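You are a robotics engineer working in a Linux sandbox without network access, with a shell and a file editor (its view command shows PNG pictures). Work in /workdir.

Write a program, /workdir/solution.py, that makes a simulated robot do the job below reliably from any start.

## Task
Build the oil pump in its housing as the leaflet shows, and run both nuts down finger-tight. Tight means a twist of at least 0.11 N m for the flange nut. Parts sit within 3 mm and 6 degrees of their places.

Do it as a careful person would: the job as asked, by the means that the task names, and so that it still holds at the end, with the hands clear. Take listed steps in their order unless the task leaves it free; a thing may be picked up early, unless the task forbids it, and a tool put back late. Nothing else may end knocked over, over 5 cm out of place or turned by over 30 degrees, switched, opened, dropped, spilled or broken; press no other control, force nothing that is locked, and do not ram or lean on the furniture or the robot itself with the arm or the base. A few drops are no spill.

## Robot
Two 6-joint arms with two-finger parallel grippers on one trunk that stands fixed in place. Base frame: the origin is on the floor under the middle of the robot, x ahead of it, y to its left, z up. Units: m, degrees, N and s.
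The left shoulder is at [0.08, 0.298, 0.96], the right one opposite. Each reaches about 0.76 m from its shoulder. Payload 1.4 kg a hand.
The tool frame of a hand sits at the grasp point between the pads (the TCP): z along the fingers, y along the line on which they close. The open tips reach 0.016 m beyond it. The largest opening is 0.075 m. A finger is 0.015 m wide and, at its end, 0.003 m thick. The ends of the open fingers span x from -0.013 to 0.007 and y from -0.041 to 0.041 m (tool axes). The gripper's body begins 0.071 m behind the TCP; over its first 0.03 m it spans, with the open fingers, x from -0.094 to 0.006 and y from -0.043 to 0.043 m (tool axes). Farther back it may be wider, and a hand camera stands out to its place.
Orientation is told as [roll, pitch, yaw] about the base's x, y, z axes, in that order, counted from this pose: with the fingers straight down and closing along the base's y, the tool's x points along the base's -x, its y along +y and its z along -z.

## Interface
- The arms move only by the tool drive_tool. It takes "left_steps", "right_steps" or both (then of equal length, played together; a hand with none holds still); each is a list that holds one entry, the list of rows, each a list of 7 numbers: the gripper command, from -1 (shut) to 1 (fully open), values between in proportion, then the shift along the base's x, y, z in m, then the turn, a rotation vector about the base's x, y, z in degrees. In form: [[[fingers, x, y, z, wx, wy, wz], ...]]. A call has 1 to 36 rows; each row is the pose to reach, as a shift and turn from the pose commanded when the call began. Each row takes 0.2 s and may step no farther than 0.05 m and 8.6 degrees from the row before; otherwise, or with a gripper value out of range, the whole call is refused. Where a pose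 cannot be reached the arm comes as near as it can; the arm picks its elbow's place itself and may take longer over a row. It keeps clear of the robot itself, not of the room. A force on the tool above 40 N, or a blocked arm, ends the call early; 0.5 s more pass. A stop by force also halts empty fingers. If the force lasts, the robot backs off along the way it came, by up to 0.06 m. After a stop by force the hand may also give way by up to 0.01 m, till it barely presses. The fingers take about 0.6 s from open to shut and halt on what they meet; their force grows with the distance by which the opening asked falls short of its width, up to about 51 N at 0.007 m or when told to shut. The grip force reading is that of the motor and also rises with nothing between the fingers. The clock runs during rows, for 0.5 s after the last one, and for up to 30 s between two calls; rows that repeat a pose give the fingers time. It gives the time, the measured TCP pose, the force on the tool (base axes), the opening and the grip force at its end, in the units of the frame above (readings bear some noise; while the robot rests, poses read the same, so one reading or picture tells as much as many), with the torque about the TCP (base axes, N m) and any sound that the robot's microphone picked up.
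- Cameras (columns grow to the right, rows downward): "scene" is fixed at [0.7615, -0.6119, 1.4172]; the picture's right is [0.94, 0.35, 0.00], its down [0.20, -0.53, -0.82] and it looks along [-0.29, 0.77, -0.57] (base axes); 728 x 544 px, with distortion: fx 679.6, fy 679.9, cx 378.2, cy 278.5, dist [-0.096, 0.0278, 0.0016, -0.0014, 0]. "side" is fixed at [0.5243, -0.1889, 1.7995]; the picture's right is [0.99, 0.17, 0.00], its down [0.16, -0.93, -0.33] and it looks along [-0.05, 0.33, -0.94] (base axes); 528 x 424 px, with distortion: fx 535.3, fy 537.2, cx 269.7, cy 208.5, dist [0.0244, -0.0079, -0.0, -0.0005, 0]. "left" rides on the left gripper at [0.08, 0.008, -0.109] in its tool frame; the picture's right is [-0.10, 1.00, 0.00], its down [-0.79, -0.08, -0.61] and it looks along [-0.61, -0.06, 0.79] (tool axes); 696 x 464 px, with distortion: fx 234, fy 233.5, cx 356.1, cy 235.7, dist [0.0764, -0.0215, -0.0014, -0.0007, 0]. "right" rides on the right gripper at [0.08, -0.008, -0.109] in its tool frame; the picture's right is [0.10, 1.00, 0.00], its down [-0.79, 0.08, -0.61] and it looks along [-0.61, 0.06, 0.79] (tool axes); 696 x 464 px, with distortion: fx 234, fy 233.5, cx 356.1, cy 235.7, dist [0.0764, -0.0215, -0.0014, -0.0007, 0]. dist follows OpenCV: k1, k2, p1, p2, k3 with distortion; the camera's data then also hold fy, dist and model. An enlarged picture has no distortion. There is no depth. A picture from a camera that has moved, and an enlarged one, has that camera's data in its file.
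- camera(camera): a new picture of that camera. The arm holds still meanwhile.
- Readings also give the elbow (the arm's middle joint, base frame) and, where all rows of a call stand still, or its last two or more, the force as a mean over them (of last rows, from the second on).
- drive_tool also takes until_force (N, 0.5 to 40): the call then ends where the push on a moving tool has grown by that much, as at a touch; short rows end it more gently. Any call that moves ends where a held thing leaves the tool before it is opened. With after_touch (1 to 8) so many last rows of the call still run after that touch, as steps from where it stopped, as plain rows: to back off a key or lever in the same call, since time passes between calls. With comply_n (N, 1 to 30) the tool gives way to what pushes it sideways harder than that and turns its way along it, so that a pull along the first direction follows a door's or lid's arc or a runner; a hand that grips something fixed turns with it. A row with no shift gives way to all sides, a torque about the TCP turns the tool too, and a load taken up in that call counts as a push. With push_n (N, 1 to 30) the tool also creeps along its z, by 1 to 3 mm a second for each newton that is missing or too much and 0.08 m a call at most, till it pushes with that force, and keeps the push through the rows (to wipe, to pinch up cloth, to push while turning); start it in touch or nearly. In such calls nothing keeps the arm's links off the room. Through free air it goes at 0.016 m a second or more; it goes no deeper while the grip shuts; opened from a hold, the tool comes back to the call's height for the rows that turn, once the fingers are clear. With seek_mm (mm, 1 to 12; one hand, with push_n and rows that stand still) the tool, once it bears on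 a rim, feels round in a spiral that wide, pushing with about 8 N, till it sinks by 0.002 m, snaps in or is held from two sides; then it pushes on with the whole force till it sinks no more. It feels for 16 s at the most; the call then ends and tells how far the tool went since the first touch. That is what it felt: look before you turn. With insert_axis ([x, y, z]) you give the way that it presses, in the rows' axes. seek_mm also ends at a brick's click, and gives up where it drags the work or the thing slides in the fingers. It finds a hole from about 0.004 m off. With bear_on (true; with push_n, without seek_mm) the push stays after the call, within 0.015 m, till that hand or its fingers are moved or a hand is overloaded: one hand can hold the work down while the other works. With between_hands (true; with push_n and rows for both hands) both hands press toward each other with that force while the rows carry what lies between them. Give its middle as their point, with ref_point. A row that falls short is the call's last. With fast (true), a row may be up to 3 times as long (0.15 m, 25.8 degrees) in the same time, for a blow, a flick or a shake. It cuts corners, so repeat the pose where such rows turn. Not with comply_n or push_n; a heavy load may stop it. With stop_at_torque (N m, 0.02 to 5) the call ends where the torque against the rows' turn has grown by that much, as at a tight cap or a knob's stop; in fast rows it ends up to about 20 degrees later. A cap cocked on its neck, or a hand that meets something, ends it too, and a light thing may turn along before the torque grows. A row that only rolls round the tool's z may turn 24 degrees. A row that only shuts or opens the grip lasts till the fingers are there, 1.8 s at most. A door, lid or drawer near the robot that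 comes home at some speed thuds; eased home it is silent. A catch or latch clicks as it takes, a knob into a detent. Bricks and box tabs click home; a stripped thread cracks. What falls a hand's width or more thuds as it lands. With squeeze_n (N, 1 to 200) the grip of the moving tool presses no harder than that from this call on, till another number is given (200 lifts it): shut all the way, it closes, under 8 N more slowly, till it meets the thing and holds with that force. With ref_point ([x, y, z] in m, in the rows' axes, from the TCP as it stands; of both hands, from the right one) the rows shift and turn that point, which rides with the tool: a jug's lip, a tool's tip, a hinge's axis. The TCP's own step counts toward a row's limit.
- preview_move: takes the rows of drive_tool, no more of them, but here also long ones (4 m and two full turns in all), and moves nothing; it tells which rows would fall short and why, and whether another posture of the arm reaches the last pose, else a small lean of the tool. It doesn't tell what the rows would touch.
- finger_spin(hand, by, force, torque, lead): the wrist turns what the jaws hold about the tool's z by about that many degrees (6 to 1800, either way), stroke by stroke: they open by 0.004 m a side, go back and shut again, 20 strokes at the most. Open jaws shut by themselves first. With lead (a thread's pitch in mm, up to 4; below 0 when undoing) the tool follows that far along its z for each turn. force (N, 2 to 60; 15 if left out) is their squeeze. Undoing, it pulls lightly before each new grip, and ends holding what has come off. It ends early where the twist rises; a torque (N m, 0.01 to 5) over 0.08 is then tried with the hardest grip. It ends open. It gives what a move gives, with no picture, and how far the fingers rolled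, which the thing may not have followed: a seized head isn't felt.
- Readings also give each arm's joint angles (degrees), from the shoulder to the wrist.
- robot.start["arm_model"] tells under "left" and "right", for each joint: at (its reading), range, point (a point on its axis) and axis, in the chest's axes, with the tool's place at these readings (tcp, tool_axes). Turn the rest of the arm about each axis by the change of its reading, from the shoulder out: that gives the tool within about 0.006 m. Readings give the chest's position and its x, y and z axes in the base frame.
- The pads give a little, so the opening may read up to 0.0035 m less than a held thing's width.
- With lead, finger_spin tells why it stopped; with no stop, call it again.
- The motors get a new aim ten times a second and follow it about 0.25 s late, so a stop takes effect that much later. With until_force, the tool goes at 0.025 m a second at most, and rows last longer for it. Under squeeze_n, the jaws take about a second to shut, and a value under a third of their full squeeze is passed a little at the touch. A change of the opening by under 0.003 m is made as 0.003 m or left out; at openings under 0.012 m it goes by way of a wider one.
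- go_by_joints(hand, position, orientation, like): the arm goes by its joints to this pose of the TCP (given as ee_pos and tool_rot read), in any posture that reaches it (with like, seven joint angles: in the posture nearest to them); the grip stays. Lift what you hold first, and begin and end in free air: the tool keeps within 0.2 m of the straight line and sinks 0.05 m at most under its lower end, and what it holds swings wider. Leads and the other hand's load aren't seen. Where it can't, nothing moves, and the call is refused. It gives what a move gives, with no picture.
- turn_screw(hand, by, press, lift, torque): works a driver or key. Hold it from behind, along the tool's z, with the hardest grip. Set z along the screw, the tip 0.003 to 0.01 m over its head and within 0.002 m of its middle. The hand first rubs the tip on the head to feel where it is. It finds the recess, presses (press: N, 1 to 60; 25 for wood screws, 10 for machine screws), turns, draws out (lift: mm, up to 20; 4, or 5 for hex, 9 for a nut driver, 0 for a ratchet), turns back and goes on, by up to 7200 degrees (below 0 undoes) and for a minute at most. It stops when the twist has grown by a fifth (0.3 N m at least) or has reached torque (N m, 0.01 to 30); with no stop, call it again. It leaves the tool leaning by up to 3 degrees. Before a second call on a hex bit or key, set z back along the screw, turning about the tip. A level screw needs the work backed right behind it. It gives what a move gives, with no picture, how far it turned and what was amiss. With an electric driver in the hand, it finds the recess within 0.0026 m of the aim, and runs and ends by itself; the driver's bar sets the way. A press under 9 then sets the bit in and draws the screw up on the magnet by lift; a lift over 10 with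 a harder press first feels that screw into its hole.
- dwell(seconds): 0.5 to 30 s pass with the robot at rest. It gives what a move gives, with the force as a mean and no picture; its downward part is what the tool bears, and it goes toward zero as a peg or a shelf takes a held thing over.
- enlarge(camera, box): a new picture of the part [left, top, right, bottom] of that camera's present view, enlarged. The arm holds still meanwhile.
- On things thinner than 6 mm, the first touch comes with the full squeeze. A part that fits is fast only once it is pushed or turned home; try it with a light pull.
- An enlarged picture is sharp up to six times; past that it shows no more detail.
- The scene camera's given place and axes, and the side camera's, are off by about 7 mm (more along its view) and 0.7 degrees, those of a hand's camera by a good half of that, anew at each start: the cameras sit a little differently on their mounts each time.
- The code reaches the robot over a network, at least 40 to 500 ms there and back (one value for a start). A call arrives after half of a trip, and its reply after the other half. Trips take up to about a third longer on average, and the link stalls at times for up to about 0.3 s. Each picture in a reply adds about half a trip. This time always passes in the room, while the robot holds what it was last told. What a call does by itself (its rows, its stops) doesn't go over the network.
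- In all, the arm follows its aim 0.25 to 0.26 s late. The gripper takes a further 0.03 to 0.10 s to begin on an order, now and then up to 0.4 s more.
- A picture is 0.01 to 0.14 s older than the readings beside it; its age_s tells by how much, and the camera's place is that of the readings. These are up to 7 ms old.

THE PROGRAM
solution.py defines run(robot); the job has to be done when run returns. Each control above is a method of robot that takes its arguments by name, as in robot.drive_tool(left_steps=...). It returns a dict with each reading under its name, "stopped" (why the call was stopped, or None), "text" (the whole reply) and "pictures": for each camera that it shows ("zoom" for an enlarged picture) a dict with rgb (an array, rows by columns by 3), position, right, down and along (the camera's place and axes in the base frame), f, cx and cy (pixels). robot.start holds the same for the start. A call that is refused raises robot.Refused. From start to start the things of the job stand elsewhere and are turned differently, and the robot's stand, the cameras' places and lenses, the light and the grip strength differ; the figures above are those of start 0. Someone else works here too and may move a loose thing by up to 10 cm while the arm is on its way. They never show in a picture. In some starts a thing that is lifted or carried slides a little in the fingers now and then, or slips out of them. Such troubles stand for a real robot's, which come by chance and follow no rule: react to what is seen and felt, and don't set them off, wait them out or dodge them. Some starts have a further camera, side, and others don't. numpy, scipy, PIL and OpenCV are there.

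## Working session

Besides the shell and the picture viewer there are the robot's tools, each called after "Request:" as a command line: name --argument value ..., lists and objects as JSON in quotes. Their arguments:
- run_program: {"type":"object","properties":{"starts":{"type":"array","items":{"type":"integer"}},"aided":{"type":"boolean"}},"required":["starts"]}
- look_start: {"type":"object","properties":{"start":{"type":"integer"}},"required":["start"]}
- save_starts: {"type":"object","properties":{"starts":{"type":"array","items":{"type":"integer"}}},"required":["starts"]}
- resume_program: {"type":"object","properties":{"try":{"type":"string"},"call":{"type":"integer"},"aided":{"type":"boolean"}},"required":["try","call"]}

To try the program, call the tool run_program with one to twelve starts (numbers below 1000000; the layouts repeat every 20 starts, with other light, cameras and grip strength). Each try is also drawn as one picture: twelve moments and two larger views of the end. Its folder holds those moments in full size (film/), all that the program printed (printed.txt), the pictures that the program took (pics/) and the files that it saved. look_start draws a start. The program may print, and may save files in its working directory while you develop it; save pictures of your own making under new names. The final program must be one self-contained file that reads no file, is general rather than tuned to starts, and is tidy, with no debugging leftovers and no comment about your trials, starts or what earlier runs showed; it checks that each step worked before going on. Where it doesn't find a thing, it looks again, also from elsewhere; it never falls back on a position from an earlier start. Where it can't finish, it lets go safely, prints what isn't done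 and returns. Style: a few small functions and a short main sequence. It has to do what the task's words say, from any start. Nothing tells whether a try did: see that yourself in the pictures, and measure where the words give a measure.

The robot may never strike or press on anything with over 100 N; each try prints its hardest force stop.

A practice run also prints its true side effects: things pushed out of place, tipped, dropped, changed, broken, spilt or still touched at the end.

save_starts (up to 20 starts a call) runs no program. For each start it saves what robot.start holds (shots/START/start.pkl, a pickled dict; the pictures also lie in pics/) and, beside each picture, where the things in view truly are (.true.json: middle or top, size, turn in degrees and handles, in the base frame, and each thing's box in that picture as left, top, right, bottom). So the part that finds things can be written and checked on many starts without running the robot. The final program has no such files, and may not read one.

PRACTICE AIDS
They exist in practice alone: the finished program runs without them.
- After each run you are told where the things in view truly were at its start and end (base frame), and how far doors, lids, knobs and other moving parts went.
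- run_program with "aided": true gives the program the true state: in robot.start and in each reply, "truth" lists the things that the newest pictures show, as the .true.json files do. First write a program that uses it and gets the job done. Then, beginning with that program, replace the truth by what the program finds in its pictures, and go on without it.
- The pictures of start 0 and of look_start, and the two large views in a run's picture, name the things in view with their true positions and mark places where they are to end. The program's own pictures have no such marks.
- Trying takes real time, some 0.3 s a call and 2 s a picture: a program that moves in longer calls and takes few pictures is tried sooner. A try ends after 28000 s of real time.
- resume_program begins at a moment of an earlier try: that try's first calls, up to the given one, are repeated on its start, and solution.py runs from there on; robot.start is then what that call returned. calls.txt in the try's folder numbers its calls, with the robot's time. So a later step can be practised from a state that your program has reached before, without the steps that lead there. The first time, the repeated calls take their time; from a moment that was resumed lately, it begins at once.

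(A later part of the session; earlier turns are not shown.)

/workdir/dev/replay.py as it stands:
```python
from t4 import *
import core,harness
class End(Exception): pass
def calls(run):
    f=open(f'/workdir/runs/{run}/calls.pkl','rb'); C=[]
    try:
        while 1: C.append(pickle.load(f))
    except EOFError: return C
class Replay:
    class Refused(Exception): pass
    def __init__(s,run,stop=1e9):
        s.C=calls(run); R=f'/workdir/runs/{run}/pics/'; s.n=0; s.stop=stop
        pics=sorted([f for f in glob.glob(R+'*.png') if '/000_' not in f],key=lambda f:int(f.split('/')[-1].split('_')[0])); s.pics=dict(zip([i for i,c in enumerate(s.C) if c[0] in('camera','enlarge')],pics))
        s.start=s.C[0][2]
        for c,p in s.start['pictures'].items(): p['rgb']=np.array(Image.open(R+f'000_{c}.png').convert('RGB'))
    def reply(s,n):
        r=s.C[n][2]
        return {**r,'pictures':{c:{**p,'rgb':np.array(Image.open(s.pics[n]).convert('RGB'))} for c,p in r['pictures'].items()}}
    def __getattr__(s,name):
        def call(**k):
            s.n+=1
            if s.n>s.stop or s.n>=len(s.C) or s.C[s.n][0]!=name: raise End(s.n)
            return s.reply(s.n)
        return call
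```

```bash
cd /workdir/src; cat c_*.py e_*.py f_*.py g_*.py
```

```text
# ---------------------------------------------------------------- pictures

# Log ratios of red and of blue to green, counted from those of the bench.
COLOURS = dict(bench=(0, 0), navy=(0.04, 0.29), blue=(-0.22, 0.48), grey=(0.15, 0.09), wood=(0.37, -0.25), yellow=(0.22, -0.4))
DARK = -0.35  # steel that mirrors the bench has its tint, but is at least this much darker


class View:
    """A picture with its lens, the best known pose of its camera and the hands that were in the way."""

    def __init__(self, picture):
        self.rgb = picture['rgb']
        self.size = np.array(self.rgb.shape[1::-1])
        self.focal = np.array([picture['f'], picture.get('fy', picture['f'])])
        self.centre = np.array([picture['cx'], picture['cy']])
        self.dist = picture.get('dist')
        u, _, v = np.linalg.svd(np.array([picture['right'], picture['down'], picture['along']]).T)
        self.pose = shift(*picture['position'])
        self.pose[:3, :3] = u @ v
        self.hands, self.cache = [], {}

    def lens(self, points):
        """Pixels of points given in the camera's frame."""
        depth = np.maximum(points[..., Z], MM)
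        x, y = points[..., X] / depth, points[..., Y] / depth
        if self.dist is not None:
            k1, k2, p1, p2, _ = self.dist
            r2 = np.minimum(x * x + y * y, 3.3)
            gain = 1 + k1 * r2 + k2 * r2 * r2 + 2 * (p1 * np.clip(y, -2, 2) + p2 * np.clip(x, -2, 2))
            x, y = x * gain + p2 * r2, y * gain + p1 * r2
        return np.stack([x, y], -1) * self.focal + self.centre

    def project(self, points):
        return self.lens(moved(inv(self.pose), points))

    def frames(self, pixels):
        return ((pixels > 3) & (pixels < self.size - 4)).all(-1)

    def tints(self, points):
        """Red to green, blue to green and green at some points, as logarithms, and which points are in the picture."""
        pixels = self.project(points)
        column, row = np.clip(pixels + 0.5, 0, self.size - 1).astype(int).T
        r, g, b = np.log(cv2.GaussianBlur(self.rgb, (0, 0), 0.7)[row, column] + 8.0).T
        return np.stack([r - g, b - g, g], -1), self.frames(pixels)

    def colours(self, points, blockers):
        """The colour's name at each point that is in sight; the greenest part of the bench sets the white balance."""
        ground, framed = self.tints(box(np.arange(0.25, 0.7, 0.01), np.arange(-0.4, 0.5, 0.01), [BENCH_HEIGHT]))
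        greenest = np.argsort(ground[:, :2].sum(1) + 9 * ~framed)[:framed.sum() // 2 + 1]
        tints, framed = self.tints(points)
        tints -= np.median(ground[greenest], axis=0)
        names = np.array(list(COLOURS))[norm(tints[..., None, :2] - list(COLOURS.values()), axis=-1).argmin(-1)]
        names[(names == 'bench') & (tints[..., 2] < DARK)] = 'grey'
        return np.where(framed & in_sight(points, self.pose[:3, 3], [*self.hands, *blockers]), names, '')

    def pixels_per_metre(self, pose):
        return self.focal[0] / max((inv(self.pose) @ pose)[Z, 3], 0.03)

    def leverage(self, pose):
        """The weight of shifts at a pose: the squared angle by which they show."""
        ray = pose[:3, 3] - self.pose[:3, 3]
        return (np.eye(3) - np.outer(unit(ray), unit(ray))) / (ray @ ray)

    def outline(self, things, blockers):
        """The visible edge points of things, with their pixels and their normals in the picture."""
        points, ahead = [], []
        for shape, pose in things:
            at, tangents = shape.edges((inv(pose) @ self.pose)[:3, 3])
            points.append(moved(pose, at))
            ahead.append(moved(pose, at + tangents * 0.1 * MM))
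        points, ahead = np.vstack(points), np.vstack(ahead)
        shown = self.frames(self.project(points)) & in_sight(points, self.pose[:3, 3], [*self.hands, *things, *blockers])
        pixels = self.project(points[shown])
        return points[shown], pixels, unit(self.project(ahead[shown]) - pixels)[:, ::-1] * [1, -1]

    def edges_across(self, pixels, normals, reach):
        """Offsets and weights of the picture's edges along each normal."""
        blur = 0.8 if reach < 8 else 1.3
        if blur not in self.cache:
            self.cache[blur] = cv2.GaussianBlur(self.rgb.astype(np.float32), (0, 0), blur)
        steps, profile = np.arange(-reach - 2, reach + 3), 0
        for aside in -1.5, 0, 1.5:
            at = (pixels + aside * normals[:, ::-1] * [1, -1])[:, None] + steps[:, None] * normals[:, None]
            profile += cv2.remap(self.cache[blur], at.astype(np.float32), None, cv2.INTER_LINEAR,
                                 borderMode=cv2.BORDER_REPLICATE) / 3
        slope = norm(profile[:, 2:] - profile[:, :-2], axis=-1)
        a, b, c = slope[:, :-2], slope[:, 1:-1], slope[:, 2:]
        peak = (b > a) & (b >= c) & (b > 5)
        offsets = steps[2:-2] + np.where(peak, 0.5 * (a - c) / np.minimum(a - 2 * b + c, -1e-6), 0)
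        return offsets, peak * b * b / (b * b + 15 ** 2)

    def edge_maps(self, scale):
        """Edge strength in eight directions, in a picture shrunk by `scale`."""
        if scale not in self.cache:
            small = cv2.resize(self.rgb, None, fx=1 / scale, fy=1 / scale, interpolation=cv2.INTER_AREA)
            small = cv2.GaussianBlur(small.astype(np.float32), (0, 0), 0.8)
            dx, dy = cv2.Sobel(small, -1, 1, 0) / 8, cv2.Sobel(small, -1, 0, 1) / 8
            xx, yy, xy = (dx * dx).sum(-1), (dy * dy).sum(-1), (dx * dy).sum(-1)
            self.cache[scale] = np.array([
                cv2.GaussianBlur(((xx - yy) * c + 2 * xy * s) / (xx + yy + 60), (0, 0), 0.8)
                for c, s in ring(1, corners=8)], np.float32)
        return self.cache[scale]

    def slide(self, things, blockers, reach):
        """Slides the outline over the picture: (score, shift square to the view) of its best place."""
        _, pixels, normals = self.outline(things, blockers)
        if len(pixels) < 12:
            return 0.0, np.zeros(3)
        density = self.pixels_per_metre(things[0][1])
        scale = int(np.clip(np.ptp(pixels, axis=0).max() / 50, 1, 6))
        half = int(min(reach * density, 300) / scale) + 1
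        maps = np.pad(self.edge_maps(scale), ((0, 0), (half, half + 2), (half, half + 2)))
        cells = np.round((pixels + 0.5) / scale - 0.5).astype(int)
        ways = np.round(heading(normals.T) * 8 / np.pi).astype(int) % 8
        score = sum(maps[w, y:y + 2 * half + 1, x:x + 2 * half + 1] for (x, y), w in zip(cells, ways))
        best = np.array(np.unravel_index(score.argmax(), score.shape)[::-1]) - half
        return score.max() / (len(pixels) + 10), self.pose[:3, :2] @ best * scale / density


@dataclass
class Fit:
    pose: np.ndarray
    cov: np.ndarray
    shares: list

    @property
    def quality(self):
        """The share of the model's visible edges that the pictures confirm."""
        return float(np.mean(self.shares)) if self.shares else 0.0


def best(fits):
    return max(fits, key=lambda fit: fit.quality)


def fit_edges(views, things, pose, cov, blockers=(), reaches=(14, 8, 5, 3, 3), prior=None):
    """Refines the pose of things until their edges lie on those in the views.

    `cov` tells how far it may be from the prior pose, in base axes about its own origin.
    """
    prior, stiffness = pose if prior is None else prior, inv(cov)
    for reach in reaches:
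        found = []
        for view in views:
            points, pixels, normals = view.outline(placed(pose, things), blockers)
            if len(points) >= 12:
                found.append((view, moved(inv(pose), points), pixels, normals,
                              *view.edges_across(pixels, normals, reach)))
        for width in reach * np.array([0.6, 0.4, 0.25]):
            seen, pull, shares = np.eye(6), stiffness @ gap(pose, prior), []
            for view, points, pixels, normals, offsets, weights in found:
                points = moved(pose, points)
                now = view.project(points)
                rate = ((view.project(points + 1e-5 * np.eye(3)[:, None]) - now) * normals).sum(-1).T / 1e-5
                rate = np.c_[rate, np.cross(points - pose[:3, 3], rate)]
                miss = offsets - ((now - pixels) * normals).sum(1)[:, None]
                weight = weights / (1 + (miss / width) ** 2) ** 2
                best = np.arange(len(points)), weight.argmax(1)
                miss, weight = miss[best], weight[best]
                seen += (rate.T * weight) @ rate / (2 * width) ** 2
                pull += rate.T @ (weight * miss) / (2 * width) ** 2
                close = np.clip(0.2 * MM * view.pixels_per_metre(pose), 1.0, 2.0)
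                shares.append(np.mean(((abs(offsets - ((now - pixels) * normals).sum(1)[:, None]) < close)
                                       & (weights > 0)).any(1)))
            step = np.linalg.solve(seen + stiffness, pull)
            pose = shift(*pose[:3, 3]) @ twist(step) @ shift(*-pose[:3, 3]) @ pose
    return Fit(pose, inv(seen), shares)


def locate(views, things, pose, cov, blockers, reach):
    """Like fit_edges, for things whose outline may show as far as `reach` from where it is expected."""
    stiffness, pull = inv(cov[:3, :3]) * (0.04 * DEG) ** 2, np.zeros(3)
    for view in views:
        score, offset = view.slide(placed(pose, things), blockers, reach)
        stiffness += score * view.leverage(pose)
        pull += score * view.leverage(pose) @ offset
    starts = pose, shift(*np.linalg.solve(stiffness, pull)) @ pose
    return best(fit_edges(views, things, start, cov, blockers, (20, 12, 7, 4, 3), pose) for start in starts)


# ---------------------------------------------------------------- the bench

class FixedCamera:
    def __init__(self, robot, name):
        self.name, self.lens = name, View(robot.start['pictures'][name])
        self.camera, self.camera_cov, self.known = self.lens.pose, spread(12, 12, 0.6, 0.6), False

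    def correct(self, camera, cov):
        self.camera, self.camera_cov, self.known = camera, cov, True


class Bench:
    """The robot's arms and cameras, and all that is known of the things before them."""

    def __init__(self, robot):
        self.robot = robot
        self.arms = [Arm(robot, name) for name in ('left', 'right')]
        self.cameras = [FixedCamera(robot, name) for name in ('side', 'scene') if name in robot.start['pictures']]
        self.parts, self.holder = pump_parts(), Part('holder', HOLDER, 'wood', 90)
        self.jig, self.tried = None, []

    @property
    def viewers(self):
        return self.arms + [camera for camera in self.cameras if camera.known]

    @property
    def loose(self):
        return [part for part in (*self.parts, self.holder) if not part.seated]

    def other(self, arm):
        return self.arms[arm is self.arms[0]]

    def yaw_of(self, pose):
        return heading((inv(self.jig) @ pose)[:, X])

    def things(self, without=None):
        known = [(p.body, p.pose) for p in (*self.parts, self.holder) if p is not without] + [(JIG, self.jig)]
        return [thing for thing in known if thing[1] is not None]

    def landmarks(self):
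        """What the cameras take their bearings on, in the jig's frame."""
        return [(JIG, SAME)] + [(p.body, inv(self.jig) @ p.pose) for p in self.parts if p.seated and p.body is COVER]

    def obstacles(self, without=None):
        """Points on all known things, on the leaflet behind the jig and over the neighbouring workplace."""
        leaflet = box(np.arange(-0.2, 0.2, 0.01), [LEAFLET], np.arange(0, 0.27, 0.01))
        leaflet[:, Y] += 0.3 * leaflet[:, Z]
        neighbour = box(np.arange(NEIGHBOUR[X], 0.6, 0.01), np.arange(NEIGHBOUR[Y], 0.2, 0.01), [0.01, 0.02, 0.03, 0.045])
        return cKDTree(np.vstack([moved(pose, body.skin) for body, pose in self.things(without)]
                                 + [moved(self.jig, np.vstack([leaflet, neighbour]))]))

    def clearance(self, obstacles, poses, skin):
        """How near a hand comes to anything in each pose; parts far from the fingers count as nearer."""
        points, margin = moved(poses, skin), 0.03 * np.maximum(norm(skin, axis=1) - 0.04, 0)
        near = obstacles.query(points, distance_upper_bound=0.03)[0] - margin
        return np.minimum(near, 3 * (points[..., Z] - BENCH_HEIGHT - 2 * margin)).min(-1)

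    def look(self, viewer, points=None):
        """A new picture from an arm or a fixed camera, enlarged to some points if they are given."""
        if points is None:
            view = View(self.robot.camera(camera=viewer.name)['pictures'][viewer.name])
        else:
            pixels, size = viewer.lens.lens(moved(inv(viewer.camera), points)), viewer.lens.size
            half = np.clip(np.ptp(pixels, axis=0) / 2 + 6, size / 14, size / 2)
            centre = np.clip((pixels.min(0) + pixels.max(0)) / 2, half, size - half)
            corners = np.r_[centre - half, centre + half].astype(int).tolist()
            view = View(self.robot.enlarge(camera=viewer.name, box=corners)['pictures']['zoom'])
        view.pose = viewer.camera
        for arm in self.arms:
            view.hands += placed(arm.tool, hand_blocks(arm.width + arm.holds * MM)[:-1 if arm is viewer else None])
        return view

    def take_bearing(self, viewer, view):
        """Corrects a view, and the knowledge of its camera, by where the jig shows in it."""
        blockers = [thing for thing in self.things() if thing[0] not in dict(self.landmarks())]
        at_jig = adjoint(shift(*-self.jig[:3, 3]) @ view.pose)
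        cov = 4 * at_jig @ viewer.camera_cov @ at_jig.T
        reach = np.clip(3 * np.sqrt(np.trace(cov[:3, :3])), 0.01, 0.08)
        start = shift(*view.slide(placed(self.jig, self.landmarks()), blockers, reach)[1]) @ self.jig
        fit = fit_edges([view], self.landmarks(), start, cov, blockers, (12, 8, 5, 3, 2), self.jig)
        note('bearing', viewer.name, fit.quality, gap(self.jig, fit.pose))  # DEV
        if fit.quality < 0.5:
            snap('nobearing', [view], placed(fit.pose, self.landmarks()), blockers)  # DEV
            return False
        view.pose = self.jig @ inv(fit.pose) @ view.pose
        viewer.correct(view.pose, inv(at_jig) @ fit.cov @ inv(at_jig).T)
        return True

    def look_around(self, *arms):
        """Whole pictures from some arms, which take their bearings on them, and from the fixed cameras."""
        views = [self.look(viewer) for viewer in self.viewers if viewer in (*arms, *self.cameras)]
        for arm, view in zip(arms, views):
            self.take_bearing(arm, view)
        return views

    def look_at_pump(self, viewers, part):
        """Enlarged views of the housing and of a part near it, from the viewers that get their bearings."""
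        region = np.vstack([part.around(5 * MM), moved(self.jig, layers(CASING, PLATE, DECK) * MM)])
        views = [self.look(viewer, region) for viewer in viewers]
        return [view for viewer, view in zip(viewers, views) if self.take_bearing(viewer, view)]

    def refit(self, views, part, cov, reach):
        """Updates a part's pose from some views; False if they don't show it."""
        rough = locate(views, part.things, part.pose, cov, self.things(part), reach)
        fit = locate(views, part.things, rough.pose, cov, self.things(part), reach)
        note('refit', part.name, np.round(fit.shares, 2), gap(part.pose, fit.pose))  # DEV
        snap('refit ' + part.name, views, placed(fit.pose, part.things), self.things(part))  # DEV
        if fit.quality > 0.45:
            part.pose = fit.pose
        return fit.quality > 0.45


# ---------------------------------------------------------------- getting about

def hand_pose(point, yaw, tilt):
    """The tool at a point, its camera side turned away from `yaw` and its fingers leaning toward it."""
    return shift(*point) @ turn(Z, yaw) @ turn(Y, -tilt) @ DOWN


def joint_path(arm, start, end):
    way = gap(arm.nominal(start), arm.nominal(end))
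    t = np.linspace(0, 1, int(max(norm(way[:3]) / 0.025, abs(end - start).max() / (5 * DEG))) + 4)[1:, None]
    return start + (end - start) * t * t * (3 - 2 * t)


def passing_angles(arm, poses):
    """Joint angles for poses on the way; where the arm does not reach one, the fingers lean as far as it takes."""
    leans = np.arange(-40, 41) * DEG
    outward = np.array([shift(*at) @ turn(Z, heading(at - arm.shoulder[:3, 3])) for at in poses[:, :3, 3]])
    angles = arm.model.angles_for(outward @ turn(Y, leans[:, None]) @ inv(outward) @ poses)
    strain = abs(leans)[:, None] - 20 * np.minimum(joint_room(angles) + 2 * DEG, 0)
    return np.clip(angles[strain.argmin(0), range(len(poses))], JOINT_RANGE[0] - 3 * DEG, JOINT_RANGE[1] + 2 * DEG)


def travel(bench, arm, goal):
    """Moves the hand up, across and down to a pose, as high as it takes to clear everything."""
    skin = np.vstack([OPEN_HAND] + ([moved(arm.hold, arm.part.body.skin)] if arm.part else []))[::2]
    start, obstacles = arm.tool, bench.obstacles(arm.part)
    for level in np.arange(0.05 if arm.part else 0.1, 0.3, 0.015) + BENCH_HEIGHT:
        lifted, above = (raised(pose, max(level - pose[Z, 3], 0)) for pose in (start, goal))
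        across = joint_path(arm, *passing_angles(arm, np.array([lifted, above])))
        if bench.clearance(obstacles, arm.model.frames((across, 0))[6], skin).min() > 18 * MM:
            break
    up, down = (passing_angles(arm, pose_path(a, b, 9 * MM)) if abs(a - b).max() > MM else []
                for a, b in ((start, lifted), (above, goal)))
    arm.follow(np.array([*up, *across, *down]))
    note('travel', arm.name, level, gap(arm.tool, goal))  # DEV


def home_pose(arm):
    """Clear of the work, with the hand's camera overlooking it."""
    return hand_pose((0.3, 0.49 * arm.sign, 1.0), 5 * DEG * arm.sign, 18 * DEG)


def go_home(bench, *arms):
    for arm in arms:
        if norm(gap(arm.tool, home_pose(arm))[:3]) > 0.03:
            travel(bench, arm, home_pose(arm))
            arm.set_jaws(OPEN)
            arm.take_over()


def viewpoint(arm, target, aside, slant, distance):
    """The tool pose from which the hand's camera sees a point clear of its own fingers; angles in degrees."""
    yaw = heading(target - arm.shoulder[:3, 3]) + aside * DEG * arm.sign
    eye = hand_pose(target, yaw, slant * DEG) @ shift(z=-distance)
    return hand_pose(eye[:3, 3], yaw, (slant - 20) * DEG) @ shift(*-arm.model.mount[:3, 3])


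def face(bench, arm, target, aside, slant, distance):
    """Brings a hand's camera to bear on a point, at more of a slant if the arm is too short."""
    for extra in range(0, 44, 4):
        pose = viewpoint(arm, target, aside, min(slant + extra, 64), distance + extra * 3 * MM)
        if joint_room(arm.model.angles_for(pose)) > 5 * DEG:
            break
    travel(bench, arm, pose)


def find_fingers(bench, arm):
    """Finds how the camera sits on a hand, from where it sees the fingers."""
    things = [(finger_edges(arm.width), SAME)]
    view = bench.look(arm, moved(arm.tool, box((0, 0.015), (-0.065, 0.065), (-0.04, 0.03))))
    view.pose, view.hands = arm.model.mount, []
    starts = [shift(*view.pose[:3, Z] * depth * MM) for depth in (-8, 0, 8)]
    starts = [shift(*view.slide(placed(start, things), (), 18 * MM)[1]) @ start for start in starts]
    fit = best(fit_edges([view], things, start, spread(4, 4, 0.3, 0.3), prior=SAME) for start in starts)
    note('fingers', fit.quality, untwist(fit.pose))  # DEV
    if fit.quality > 0.6:
        arm.model.set_mount(inv(fit.pose) @ arm.model.mount, fit.cov)
    return fit.quality > 0.6


def calibrate(bench, arm):
    """Looks at the fingers, and at the jig from several sides."""
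    mounted = False
    for sight in (0, 50, 0.4), (50, 35, 0.3), (0, 25, 0.28), (-50, 35, 0.3), (15, 62, 0.34):
        face(bench, arm, raised(bench.jig, 0.03)[:3, 3], *sight)
        mounted = mounted or find_fingers(bench, arm)
        bench.take_bearing(arm, bench.look(arm))
    return mounted and len(arm.model.sightings) >= 3


# ---------------------------------------------------------------- finding things

GRID_STEP = 3 * MM


def grid(xs, ys):
    return np.stack(np.meshgrid(np.arange(*xs, GRID_STEP), np.arange(*ys, GRID_STEP), [0.0]), -1)[:, :, 0]


def votes(seen, colour):
    """From the colours seen by some views: near 1 where they agree on this one, near -1 where on the bare bench."""
    seen = np.array(seen)
    return ((seen == colour).sum(0) - (seen == 'bench').sum(0)) / ((seen != '').sum(0) + 0.5)


def spots_of(floor, score, size):
    """The points of a grid where blobs of about some size have their middles, the strongest first."""
    score = ndimage.gaussian_filter(score.clip(0), size / GRID_STEP)
    score += 0.1 * ndimage.gaussian_filter(score, 3 * size / GRID_STEP)
    peaks = (score == ndimage.maximum_filter(score, int(4 * size / GRID_STEP))) & (score > 0.07)
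    note('spots', np.sort(score[peaks])[::-1][:8].round(2).tolist())  # DEV
    return floor[peaks][np.argsort(-score[peaks])]


def recognise(bench, views, body, guesses):
    """How well the views show a body near any of some poses, and where."""
    things, blockers, reach = [(body, SAME)], bench.things(), min(0.8 * body.radius + 5 * MM, 0.06)
    ranked = sorted(guesses, key=lambda pose: -sum(view.slide([(body, pose)], blockers, reach)[0] for view in views))
    fits = max(([locate([view], things, pose, spread(20, 0.5, 1, 8), blockers, reach) for view in views]
                for pose in ranked[:3]), key=lambda fits: sum(fit.quality for fit in fits))
    note('recognise', round(body.radius * 1e3), [round(f.quality, 2) for f in fits], [(f.pose[:3, 3] * 1e3).round().tolist() for f in fits])  # DEV
    snap(f'recognise {round(body.radius * 1e3)}', views, [(body, best(fits).pose)], blockers)  # DEV
    pose = best(fits).pose
    weights = [fit.quality ** 8 * view.leverage(pose)[:2, :2] + 1e-9 * np.eye(2) for fit, view in zip(fits, views)]
    middle = np.linalg.solve(sum(weights), sum(weight @ fit.pose[:2, 3] for weight, fit in zip(weights, fits)))
    shown, whole = (sum(len(view.outline([(body, pose)], some)[0]) for view in views) for some in (blockers, ()))
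    return np.mean([fit.quality for fit in fits]) * (shown > 0.5 * whole), shift(*middle - pose[:2, 3]) @ pose


def find_jig(bench):
    """Finds the housing by its navy plate, with the arms drawn aside if they hide it."""
    floor = grid((0.2, 0.9), (-0.6, 0.6)) + (0, 0, BENCH_HEIGHT)
    for arm in bench.arms:
        arm.take_over()
    for viewers in bench.cameras, bench.cameras + bench.arms:
        for viewer in viewers:
            views = [bench.look(viewer)]
            for spot in spots_of(floor, votes([views[0].colours(floor, ())], 'navy'), 0.045)[:3]:
                quality, pose = recognise(bench, views, JIG, shift(*spot) @ turn(Z, np.arange(0, 360, 9) * DEG))
                if quality > 0.65:
                    bench.jig = shift(*pose[:2, 3], BENCH_HEIGHT) @ turn(Z, heading(pose[:, X]))
                    return True
        for arm in bench.arms:
            arm.follow(joint_path(arm, arm.angles, arm.model.angles_for(home_pose(arm))))
    raise Trouble('the pump housing is not to be seen')


def register_cameras(bench):
    for camera in bench.cameras:
        if not camera.known:
            bench.take_bearing(camera, bench.look(camera, moved(bench.jig, JIG.skin * 1.3)))


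def forget_moved(bench, views):
    """Forgets the places of loose things where the views show the bare bench; True if there are any."""
    places = {part: moved(part.pose, 0.7 * part.body.skin + 0.3 * part.body.middle)
              for part in bench.loose if part.pose is not None}
    for part, core in places.items():
        note('vote', part.name, votes([view.colours(core, bench.things(part)) for view in views], part.colour).mean())  # DEV
        if votes([view.colours(core, bench.things(part)) for view in views], part.colour).mean() < -0.05:
            part.pose = None
    return any(part.pose is None for part in places)


def name_spot(bench, views, spot, parts, enough):
    """Looks closely at a spot with the two cameras that see it best; the part that is there gets its pose."""
    middle, size = spot + (0, 0, 8 * MM), 1.5 * max(part.body.radius for part in parts) + 0.01
    patch = middle + box(*[np.linspace(-6, 6, 4) * MM] * 3)
    rim = spot + layers(ring(size), 0)
    merit = [np.mean(view.colours(patch, bench.things()) == parts[0].colour) * view.pixels_per_metre(shift(*spot))
             * np.isin(view.colours(rim, ()), ('bench', 'navy')).mean() for view in views]
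    close = [bench.look(bench.viewers[i], middle + box((-size, size), (-size, size), (0, size)))
             for i in np.argsort(merit)[-2:] if merit[i] > 0]
    if close:
        kinds = {p.body: p for p in sorted(parts, key=lambda p: -norm(seat_pose(bench, p)[:3, 3] - spot))}
        quality, pose, part = max(((*recognise(bench, close, body, sum(part.rests(spot, 12), [])), part)
                                   for body, part in kinds.items()), key=lambda found: found[0])
        if quality > enough:
            part.pose = pose


def unexplained_spots(bench, views, colour, size):
    """Where the views show blobs of a colour on this workplace that no known thing accounts for."""
    places = grid((-0.48, 0.45), (-0.36, LEAFLET))
    floor = moved(bench.jig, places)
    floor[..., Z] += np.max([body.heights(moved(inv(at), floor)) for body, at in bench.things() if body in (JIG, HOLDER)], 0)
    probes = floor + (0, 0, 10 * MM)
    rays = [probes - view.pose[:3, 3] for view in views]
    seen = np.array([view.colours(probes - 9 * MM * ray / ray[..., Z:], bench.things()) for view, ray in zip(views, rays)])
    bare = (seen == 'bench').any(0)
    on_bench = np.any([np.minimum(bare.cumsum(i), bare.sum(i, keepdims=True) - bare.cumsum(i)) > 9 for i in (0, 1)], 0)
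    ours = (places[..., X] < NEIGHBOUR[X]) | (places[..., Y] < NEIGHBOUR[Y])
    stands_out = (colour != 'grey') | (floor[..., Z] < BENCH_HEIGHT + 20 * MM)
    return spots_of(floor, votes(seen, colour) * on_bench * ours * stands_out, size)


def find_missing(bench, views, enough):
    """Examines the spots that have the colour of a missing thing."""
    for colour in 'wood', 'grey', 'blue', 'yellow':
        kin = [part for part in bench.loose if part.colour == colour and part.pose is None]
        for spot in unexplained_spots(bench, views, colour, 0.25 * min(p.body.radius for p in kin))[:10] if kin else ():
            missing = [part for part in kin if part.pose is None]
            if missing and not any(part.covers(spot) for part in kin if part not in missing):
                name_spot(bench, views, spot, missing, enough)


def survey(bench, wanted):
    """Checks that the loose things are where they were, and looks for those that are not, also from nearer by."""
    for ahead, enough in (None, 0.7), (0.42, 0.65), (0.6, 0.55):
        for arm in bench.arms if ahead else ():
            face(bench, arm, np.array([ahead, 0.2 * arm.sign, BENCH_HEIGHT]), -20, 30, 0.36)
        register_cameras(bench)
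        views = bench.look_around(*bench.arms)
        forget_moved(bench, views)
        find_missing(bench, views, enough)
        snap('survey', views, bench.things())  # DEV
        audit(bench)  # DEV
        if all(part.pose is not None for part in bench.loose):
            break
    go_home(bench, *bench.arms)
    if wanted.pose is None:
        raise Trouble(f'the {wanted.name} is not to be seen')
```

```bash
cd /workdir/src; cat h_*.py i_*.py j_*.py k_*.py; cat /workdir/dev/cal.py
```

```text
# ---------------------------------------------------------------- choosing grips

SPINS = np.arange(0, 360, 6)
TILTS = np.arange(-42, 67, 6)
JAW_GAP = 12 * MM
TRUNK_FRONT = 0.175


def grips_on(part):
    """All tool poses on a part, by spin about its axis and by tilt of the fingers."""
    leaning = turn(Y, -TILTS * DEG) @ DOWN
    tips = moved(leaning, box(FINGER[0, 1:3], [0], FINGER[0, :1]) * MM)
    leaning[:, X, 3], leaning[:, Z, 3] = 4.6 * MM - tips[..., X].max(1), -tips[..., Z].min(1)
    return shift(*np.r_[part.axis, part.tips] * MM) @ turn(Z, SPINS * DEG)[:, None] @ leaning


def grip_costs(bench, part, pose, obstacles, fine=False):
    """How awkward each grip is for each arm, with the part at a pose; `fine` work wants a well bent elbow."""
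    tools = pose @ grips_on(part)
    angles, higher = np.array([[arm.model.angles_for(raised(tools, up)) for arm in bench.arms] for up in (0, 0.035)])
    room = np.minimum(joint_room(angles), joint_room(higher))
    usable = (room > 0).any(0) & (abs(tools[..., Z, Y]) < 0.3) & (tools[..., Z, Z] < -0.3)
    usable &= moved(tools, np.vstack(hand_corners(OPEN)) * MM)[..., X].min(-1) > TRUNK_FRONT
    clear = np.zeros(usable.shape)
    clear[usable] = bench.clearance(obstacles, tools[usable], hand_skin(part.width * MM + JAW_GAP))
    cost = (3 * np.exp(-room / (6 * DEG)) + (1 + 3 * fine) * np.exp((JOINT_RANGE[0, 2] - angles[..., 2]) / (25 * DEG))
            + (angles[..., 5] / (70 * DEG)) ** 2 + ((TILTS - 22) / 25) ** 2 + 30 * np.exp(-clear / (2.5 * MM))
            + (tools[..., Z, Y] / 0.1) ** 2)
    return np.where((room > 0) & (clear > 1 * MM), cost, np.inf)


def seat_pose(bench, part, height=None, yaw=0.0):
    x, y, z = part.seat
    return bench.jig @ shift(x * MM, y * MM, (z if height is None else height) * MM) @ turn(Z, yaw)


def turned_stations(bench, part, pose, obstacles, step, fine=False):
    """(pose, grip costs) of an upright part, turned in steps of some degrees about the axis of its grips."""
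    costs, axis = grip_costs(bench, part, pose, obstacles, fine), shift(*np.multiply(part.axis, MM))
    return [(pose @ axis @ turn(Z, yaw * DEG) @ inv(axis), np.roll(costs, -yaw // 6, axis=1)) for yaw in range(0, 360, step)]


def free_spots(bench, part, obstacles):
    """A few places apart from each other where a part can be set down, the most central first."""
    spots, chosen = box(np.arange(0.32, 0.6, 0.02), np.arange(-0.3, 0.31, 0.02), [BENCH_HEIGHT]), []
    for spot in sorted(spots, key=lambda spot: norm(spot[:2] - (0.36, 0))):
        if obstacles.query(spot)[0] > part.body.radius + 0.03 and all(norm(spot - other) > 0.11 for other in chosen):
            chosen.append(spot)
    return chosen[:7]


def layovers(bench, part, obstacles):
    """Stations on the bench where a part can be taken anew: standing, or lying as it does now but turned."""
    stations = []
    for spot in free_spots(bench, part, obstacles):
        stations += turned_stations(bench, part, shift(*spot), obstacles, 12)
        for yaw in SPINS[::5] if part.pose[Z, Z] < 0.5 else ():
            pose = shift(*spot[:2]) @ turn(Z, yaw * DEG) @ shift(*-part.pose[:2, 3]) @ part.pose
            pose = raised(pose, BENCH_HEIGHT - moved(pose, part.body.skin)[:, Z].min())
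            stations.append((pose, grip_costs(bench, part, pose, obstacles)))
    return stations


def plan_move(bench, part):
    """The first leg of the easiest way to the seat: the arm, its grip, the goal and whether that is the seat."""
    obstacles = bench.obstacles(part)
    off_flats = 1.0 * ((SPINS % 60 != 30) & (part.body is NUT))[:, None]
    take = grip_costs(bench, part, part.pose, obstacles) + off_flats
    for tried in bench.tried:
        take += 2 * np.exp(-norm((part.pose @ grips_on(part) - tried) * [2, 2, 2, 50], axis=(-2, -1)) ** 2)
    goals = seats = turned_stations(bench, part, seat_pose(bench, part, part.release + 6), obstacles,
                                    part.period if part.keyed else 6, fine=True)
    if min((take + costs).min() for _, costs in seats) > 8:
        stops = layovers(bench, part, obstacles)
        for _ in range(2):
            onward = np.min([costs for _, costs in goals], axis=0) + off_flats
            goals = seats + [(pose, costs + (costs + onward).min() + 2) for pose, costs in stops]
    totals = np.array([take + costs for _, costs in goals])
    goal, arm, spin, tilt = np.unravel_index(totals.argmin(), totals.shape)
    note('plan', part.name, totals.min(), bench.arms[arm].name, SPINS[spin], TILTS[tilt], goal < len(seats), goals[goal][0][:3, 3])  # DEV
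    if totals.min() == np.inf:
        part.pose = None
        raise Trouble(f'the {part.name} cannot be gripped where it is')
    return bench.arms[arm], grips_on(part)[spin, tilt], goals[goal][0], goal < len(seats)


# ---------------------------------------------------------------- taking and placing

def look_closely(bench, arm, part, doubt):
    """Measures a part with the hand's own camera; `doubt` tells by how many millimetres it may be off."""
    view = bench.look(arm, part.around(4 * doubt * MM))
    if not bench.refit([view], part, spread(1, 0.5, 0.3, 3) * doubt ** 2, 4 * doubt * MM):
        part.pose = None
        raise Trouble(f'the {part.name} is not where it was')


def pick(bench, arm, part, grip):
    above = moved(part.pose, part.body.skin)[:, Z].max() - (part.pose @ grip)[Z, 3] + 28 * MM
    arm.opening = part.width * MM + JAW_GAP
    bench.tried.append(part.pose @ grip)
    travel(bench, arm, raised(part.pose @ grip, above))
    if forget_moved(bench, bench.look_around(arm)):
        raise Trouble('something has been moved')
    look_closely(bench, arm, part, 4)
    arm.settle(raised(part.pose @ grip, above), across=1.2, up=4, tilt=1.5)
    arm.glide(raised(part.pose @ grip, 1 * MM), free=False)
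    look_closely(bench, arm, part, 1.5)
    arm.settle(part.pose @ grip)
    note('at grip', gap(arm.tool, part.pose @ grip))  # DEV
    if norm(gap(arm.tool, part.pose @ grip)[:3]) > 3 * MM:
        raise Trouble(f'the fingers do not get round the {part.name}')
    hold = inv(arm.tool) @ part.pose
    arm.set_jaws(0)
    note('shut', arm.width, gap(arm.tool, part.pose @ grip))  # DEV
    if abs(arm.width / MM - part.width) > 3.5:
        arm.set_jaws(part.width * MM + JAW_GAP)
        raise Trouble(f'the grip missed the {part.name}')
    arm.part, arm.hold, arm.origin = part, hold, part.pose
    arm.glide(raised(arm.tool, 15 * MM))


def let_go(arm):
    arm.set_jaws(arm.width + 10 * MM)
    arm.part = None
    arm.glide(raised(arm.tool, 0.04))


def watch(bench, arm, pose):
    """Brings the free hand's camera to where it best sees the held part at a pose, well clear of the other arm."""
    watcher, tool, target = bench.other(arm), pose @ inv(arm.hold), pose[:3, 3]
    blockers = placed(tool, hand_blocks(arm.width)) + bench.things(arm.part)
    limbs, obstacles = cKDTree(arm.skeleton(arm.angles)), bench.obstacles()

    def merit(lookout):
        angles, eye = watcher.model.angles_for(lookout), (lookout @ watcher.model.mount)[:3, 3]
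        body = watcher.skeleton(angles)
        free = joint_room(angles) > 5 * DEG and limbs.query(body)[0].min() > 0.12 and obstacles.query(body)[0].min() > 0.05
        crossing = norm(np.cross(unit(eye - target), unit(arm.camera[:3, 3] - target)))
        return free * crossing * in_sight(moved(pose, arm.part.body.skin[::3]), eye, blockers).mean()

    lookouts = [viewpoint(watcher, target, *sight) for sight in box(range(-45, 46, 15), (42, 52, 62), [0.38])]
    travel(bench, watcher, max([home_pose(watcher), *lookouts], key=merit))


def measure_held(bench, arm):
    """Finds how the part sits in the hand, with both hands' cameras."""
    part = arm.part
    part.pose = arm.tool @ arm.hold
    views = bench.look_at_pump(bench.arms, part)
    part.pose = arm.tool @ arm.hold
    if not (arm.holds and bench.refit(views, part, spread(4, 4, 5, 5), 12 * MM)):
        raise Trouble(f'the {part.name} is not seen in the hand')
    arm.hold = inv(arm.tool) @ part.pose


def line_up(bench, arm, gate):
    """Brings the held part to hover just over a pose."""
    arm.glide(raised(gate, 4 * MM) @ inv(arm.hold))
    for _ in range(5):
        arm.settle(raised(gate, 2.5 * MM), arm.hold, across=0.4, up=1.2, tilt=0.6)
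        measure_held(bench, arm)
        miss = gap(arm.part.pose, gate)
        note('hover', miss)  # DEV
        if norm(miss[:2]) < 0.6 * MM and norm(miss[3:]) < 1.5 * DEG:
            break


def lower(arm, goal):
    """Leads the held part down to a pose in short steps, with a wiggle if it catches; False if it stays caught."""
    def lead_to(height, angle=0):
        arm.glide(raised(goal, height) @ turn(Z, angle * DEG) @ inv(arm.hold), 2 * MM, free=False)
        note('down', height, angle, gap(arm.tool @ arm.hold, goal), arm.reply[arm.name + '_wrist_force'])  # DEV
        return gap(goal, arm.tool @ arm.hold)[Z]

    for height in np.arange(0, gap(goal, arm.tool @ arm.hold)[Z] - 2 * MM, 4 * MM)[::-1]:
        if lead_to(height) > height + (3.2 if height == 0 else 6) * MM:
            wiggles = (0, 2, -2, 0) if arm.part.keyed else (0, -8, -16)
            if all(lead_to(height - 2 * MM, angle) > height + 3.2 * MM for angle in wiggles):
                return False
    return True


def mesh_angle(bench):
    """How far the inner rotor has to be turned to mesh with the outer one, as that has come to lie."""
    outer, inner = bench.parts[:2]
    views = bench.look_at_pump(bench.arms, outer)
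    outer.pose = best(fit_edges(views, outer.things, seat_pose(bench, outer, yaw=yaw * DEG), spread(0.3, 0.3, 0.3, 10),
                                bench.things(outer)) for yaw in range(0, outer.period, 12)).pose
    note('mesh', bench.yaw_of(outer.pose) / DEG)  # DEV
    return wrapped(bench.yaw_of(outer.pose), outer.period * DEG) * inner.period / outer.period


def insert(bench, arm, goal):
    """Leads the held part through each of its gates and lets it go; `goal` tells how it is to be turned."""
    part, yaw = arm.part, bench.yaw_of(goal)
    travel(bench, arm, seat_pose(bench, part, part.gates[0] + 16, yaw) @ inv(arm.hold))
    watch(bench, arm, seat_pose(bench, part, part.gates[0], yaw))
    measure_held(bench, arm)
    if part.body is INNER_ROTOR:
        yaw += mesh_angle(bench)
    elif not part.keyed:
        yaw = bench.yaw_of(part.pose)
    for gate, depth in zip(part.gates, [*np.subtract(part.gates[:-1], 8), part.release]):
        for _ in range(5):
            line_up(bench, arm, seat_pose(bench, part, gate, yaw))
            if lower(arm, seat_pose(bench, part, depth, yaw)):
                break
        else:
            raise Trouble(f'the {part.name} does not go in')
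    if part.body is INNER_ROTOR:
        arm.glide(seat_pose(bench, part, part.release, bench.yaw_of(goal)) @ inv(arm.hold), free=False)
    part.pose = seat_pose(bench, part, yaw=bench.yaw_of(arm.tool @ arm.hold))
    let_go(arm)


def set_down(bench, arm, goal):
    """Puts the held part on the bench, to be looked for afresh."""
    part = arm.part
    travel(bench, arm, raised(goal, 18 * MM) @ inv(arm.hold))
    part.pose = arm.tool @ arm.hold
    if bench.refit([bench.look(arm, part.around(10 * MM))], part, spread(2, 2, 4, 4), 10 * MM):
        arm.hold = inv(arm.tool) @ part.pose
    arm.settle(raised(goal, 12 * MM), arm.hold, across=1.5, up=4, tilt=1)
    arm.glide(raised(goal, -5 * MM) @ inv(arm.hold), 2 * MM, free=False)
    note('set down', gap(arm.tool @ arm.hold, goal))  # DEV
    let_go(arm)
    part.pose = None


def check_seated(bench, arm, part):
    """Looks from above whether a part that was let go has come to rest in its seat."""
    seat = part.pose
    for aside in 0, 40, -40:
        face(bench, arm, seat_pose(bench, part, DECK)[:3, 3], aside, 16, 0.26)
        views = bench.look_at_pump(bench.arms, part)
        if bench.refit(views, part, spread(1, 6, 4, 12), 12 * MM):
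            miss = gap(seat, part.pose)
            askew = part.body in (INNER_ROTOR, COVER) and abs(wrapped(bench.yaw_of(part.pose) / DEG, part.period)) > 3.5
            return norm(miss[:3]) < 2.5 * MM and norm(miss[3:5]) < 5 * DEG and not askew
    part.pose = None
    return False


def bring(bench, part):
    """Takes a part one leg of the way to its seat; True once it is there."""
    survey(bench, part)
    arm, grip, goal, last_leg = plan_move(bench, part)
    pick(bench, arm, part, grip)
    (insert if last_leg else set_down)(bench, arm, goal)
    go_home(bench, bench.other(arm))
    part.seated = last_leg and check_seated(bench, arm, part)
    return part.seated


# ---------------------------------------------------------------- running a nut down

PITCH, NUT_HOME = 1.25, 51.3
TIGHT = 0.42  # N m as read; up to 0.2 of that is the wrist's own friction


def plan_strokes(bench, nut):
    """The arm, the grip at which a stroke ends, and the longest stroke that pays."""
    costs = grip_costs(bench, nut, seat_pose(bench, nut, NUT_HOME + 5), bench.obstacles(nut), fine=True)
    spans = 60, 120, 180
    totals = np.array([np.mean([np.roll(costs, -i, axis=1) for i in range(-1, span // 6 + 1)], axis=0) + 600 / span
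                       for span in spans])
    span, arm, spin, tilt = np.unravel_index(totals.argmin(), totals.shape)
    note('strokes', totals.min(), arm, spans[span], SPINS[spin], TILTS[tilt])  # DEV
    if totals.min() == np.inf:
        raise Trouble(f'there is no room to turn the {nut.name}')
    return bench.arms[arm], grips_on(nut)[spin, tilt], spans[span] * DEG


class Spanner:
    """A hand at work on a nut. Angles count anticlockwise about the stud, from where a stroke ends."""
    OPENING = 28 * MM

    def __init__(self, bench, nut):
        self.bench, self.nut = bench, nut
        self.arm, self.grip, self.span = plan_strokes(bench, nut)

    @property
    def height(self):
        return (self.nut.pose[Z, 3] - BENCH_HEIGHT) / MM

    @property
    def angle(self):
        return wrapped(heading(self.arm.tool[:, Y]) - heading(self.tool_at(self.span / 2)[:, Y])) + self.span / 2

    def tool_at(self, angle, above=0):
        return seat_pose(self.bench, self.nut, self.height + above, angle) @ self.grip

    def flats_near(self, angle):
        return angle + wrapped(heading(self.nut.pose[:, X]) - heading(self.tool_at(angle)[:, Y]), 60 * DEG)

    def swing(self, angle, step=7.5, **options):
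        angles = np.linspace(self.angle, angle, int(abs(angle - self.angle) / (step * DEG)) + 2)[1:]
        return self.arm.follow(self.arm.model.angles_for(self.tool_at(angles)), **options)

    def inspect(self):
        return self.bench.refit(self.bench.look_at_pump([self.arm], self.nut), self.nut, spread(0.2, 1, 0.3, 10), 4 * MM)

    def approach(self):
        self.arm.opening = self.OPENING
        travel(self.bench, self.arm, self.tool_at(self.span, 20))
        self.inspect()
        self.arm.settle(self.tool_at(self.span, 16), across=1.5, up=4, tilt=1.5)
        self.arm.glide(self.tool_at(self.span))

    def take_hold(self):
        self.swing(self.flats_near(self.span - 24 * DEG))
        self.inspect()
        self.arm.settle(self.tool_at(self.flats_near(self.angle)), across=1.3, up=1.2, tilt=1.5)
        self.arm.set_jaws(0)
        if abs(self.arm.width / MM - self.nut.width) > 3.5:
            raise Trouble(f'the grip missed the {self.nut.name}')

    def tighten(self):
        """Leans on the nut a little more at a time; True if it stands up to the full twist."""
        stud, tool = seat_pose(self.bench, self.nut), self.arm.tool
        for extra in range(2, 17, 2):
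            angles = self.arm.model.angles_for(np.array([tool, stud @ turn(Z, -extra * DEG) @ inv(stud) @ tool]))
            self.arm.send([angles[1] + self.arm.leads(np.sign(angles[1] - angles[0]))] * 2)
            note('tighten', extra, self.angle / DEG, self.arm.reply[self.arm.name + '_torque'], self.arm.width)  # DEV
            if self.arm.reply[f'{self.arm.name}_torque'][Z] > TIGHT:
                return True
        return False

    def stroke(self):
        """Turns the nut on by one stroke; True once it is tight."""
        self.take_hold()
        start, nearly_home = self.angle, self.height < NUT_HOME + 1
        try:
            return self.swing(0, 3.5 if nearly_home else 7.5, free=False, stop_at_torque=0.15) and self.tighten()
        finally:
            turned = self.angle - start
            note('stroke', self.height, start / DEG, self.angle / DEG, self.arm.width)  # DEV
            self.nut.pose = self.nut.pose @ turn(Z, turned) @ shift(z=PITCH * MM * turned / (2 * np.pi))
            self.arm.set_jaws(self.OPENING)


def run_down(bench, nut):
    """Runs a nut down its stud; True if it is then tight and lies on the cover."""
    survey(bench, nut)
    spanner = Spanner(bench, nut)
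    spanner.approach()
    tight = any(spanner.stroke() for _ in range(25))
    return tight and spanner.inspect() and spanner.height < NUT_HOME + 1


# ---------------------------------------------------------------- the job

def stand_back(bench):
    """Takes both hands home. A part that is still held is put back; one that has dropped is to be looked for."""
    for arm in sorted(bench.arms, key=lambda arm: arm.holds):
        if arm.holds:
            set_down(bench, arm, arm.origin)
        if arm.part:
            arm.part.pose = None
        if arm.opening == 0:
            let_go(arm)
        go_home(bench, arm)
    return True


def persist(bench, step, *things):
    """Repeats a step, each time from the hands' home, until it has worked; False if it never does."""
    for _ in range(10):
        try:
            if bench.jig is not None:
                stand_back(bench)
            if step(bench, *things):
                return True
        except (Trouble, bench.robot.Refused) as trouble:
            print(f'Setback: {trouble}')
            note('TROUBLE', trouble)  # DEV
    return False


def run(robot):
    robot = Log(robot)  # DEV
    bench = Bench(robot)
    steps = [('find the housing', find_jig),
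             *[(f'calibrate the {arm.name} arm', calibrate, arm) for arm in bench.arms],
             *[(f'fit the {part.name}', bring, part) for part in bench.parts],
             *[(f'tighten the {nut.name}', run_down, nut) for nut in bench.parts[-2:]]]
    while steps and persist(bench, *steps[0][1:]):
        note('DONE', steps[0][0])  # DEV
        steps.pop(0)
    undone = [step[0] for step in steps]
    if bench.jig is not None and not persist(bench, stand_back):
        undone.append('take the hands away')
    print(f'Not done: {", ".join(undone)}.' if undone else 'The pump is built and both nuts are tight.')
import sys,importlib
sys.modules['core']=importlib.import_module('core'+sys.argv[1][1:3])
from replay import *
add0=Calibration.add
for run in sys.argv[1:]:
    core.note=lambda *a:None; core.snap=lambda *a:None; core.audit=lambda *a:None; core.Log=lambda r:r; core.print=lambda *a:None
    R=Replay(run); rec=[]
    def add(s,state,camera,cov):
        rec.append((R.n,s.told,s.expected.copy(),s.prior.copy(),state,camera,cov)); add0(s,state,camera,cov); rec[-1]+=(s.errors.copy(),)
    Calibration.add=add
    B=[]; i0=Bench.__dict__.get('i0') or Bench.__init__; Bench.i0=i0
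    def init(s,r): i0(s,r); B.append(s)
    Bench.__init__=init
    try: core.run(R)
    except End: pass
    pickle.dump((B[0].jig,rec),open(f'/workdir/dev/cal/{run}.pkl','wb'))
    for sg in 1,-1:
        E=[r[-1] for r in rec if r[1][0][1,3]*sg>0]; print(run,R.n,sg,len(E),[E[k][4][[0,3,4,5]].round(1).tolist() for k in (4,12,len(E)//2,-1)])
```

```bash
cd /workdir/dev; ls -la cal; ps aux | grep cal.py | head; cat /tmp/bash_jobs.1000/dc533b9642d2/stderr; cat lg; ls /workdir; ls /workdir/runs | tail -30
```

```text
total 11128
drwxr-xr-x 2 agent agent    4096 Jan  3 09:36 .
drwxr-xr-x 4 agent agent    4096 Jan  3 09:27 ..
-rw-r--r-- 1 agent agent 1472642 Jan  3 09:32 017_start20.pkl
-rw-r--r-- 1 agent agent 1212768 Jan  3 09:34 017_start25.pkl
-rw-r--r-- 1 agent agent 1178891 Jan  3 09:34 017_start31.pkl
-rw-r--r-- 1 agent agent 1412677 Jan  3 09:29 017_start32.pkl
-rw-r--r-- 1 agent agent 1229404 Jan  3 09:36 017_start33.pkl
-rw-r--r-- 1 agent agent 1170592 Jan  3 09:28 017_start36.pkl
-rw-r--r-- 1 agent agent 1053536 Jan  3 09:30 017_start38.pkl
-rw-r--r-- 1 agent agent 1389208 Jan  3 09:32 017_start39.pkl
-rw-r--r-- 1 agent agent 1246047 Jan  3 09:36 017_start47.pkl
agent     5586  0.0  0.0   4320  2660 ?        S    09:38   0:00 grep cal.py
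#!/bin/bash
grep -vE "${4:-vote|spots|AT }" /workdir/runs/$1/log.txt | awk -F'[][ ]' -v a=$2 -v b=$3 '$2>=a && $2<=b' | cut -c1-150
dev
pics
runs
shots
solution.py
src
start0
view
013_start8
014_start14
014_start17
014_start20
014_start22
014_start28
014_start5
015_start17
015_start20
015_start21
015_start23
015_start24
015_start26
015_start28
015_start29
015_start30
015_start31
016_start31
017_start20
017_start25
017_start31
017_start32
017_start33
017_start34
017_start35
017_start36
017_start38
017_start39
017_start40
017_start47
```

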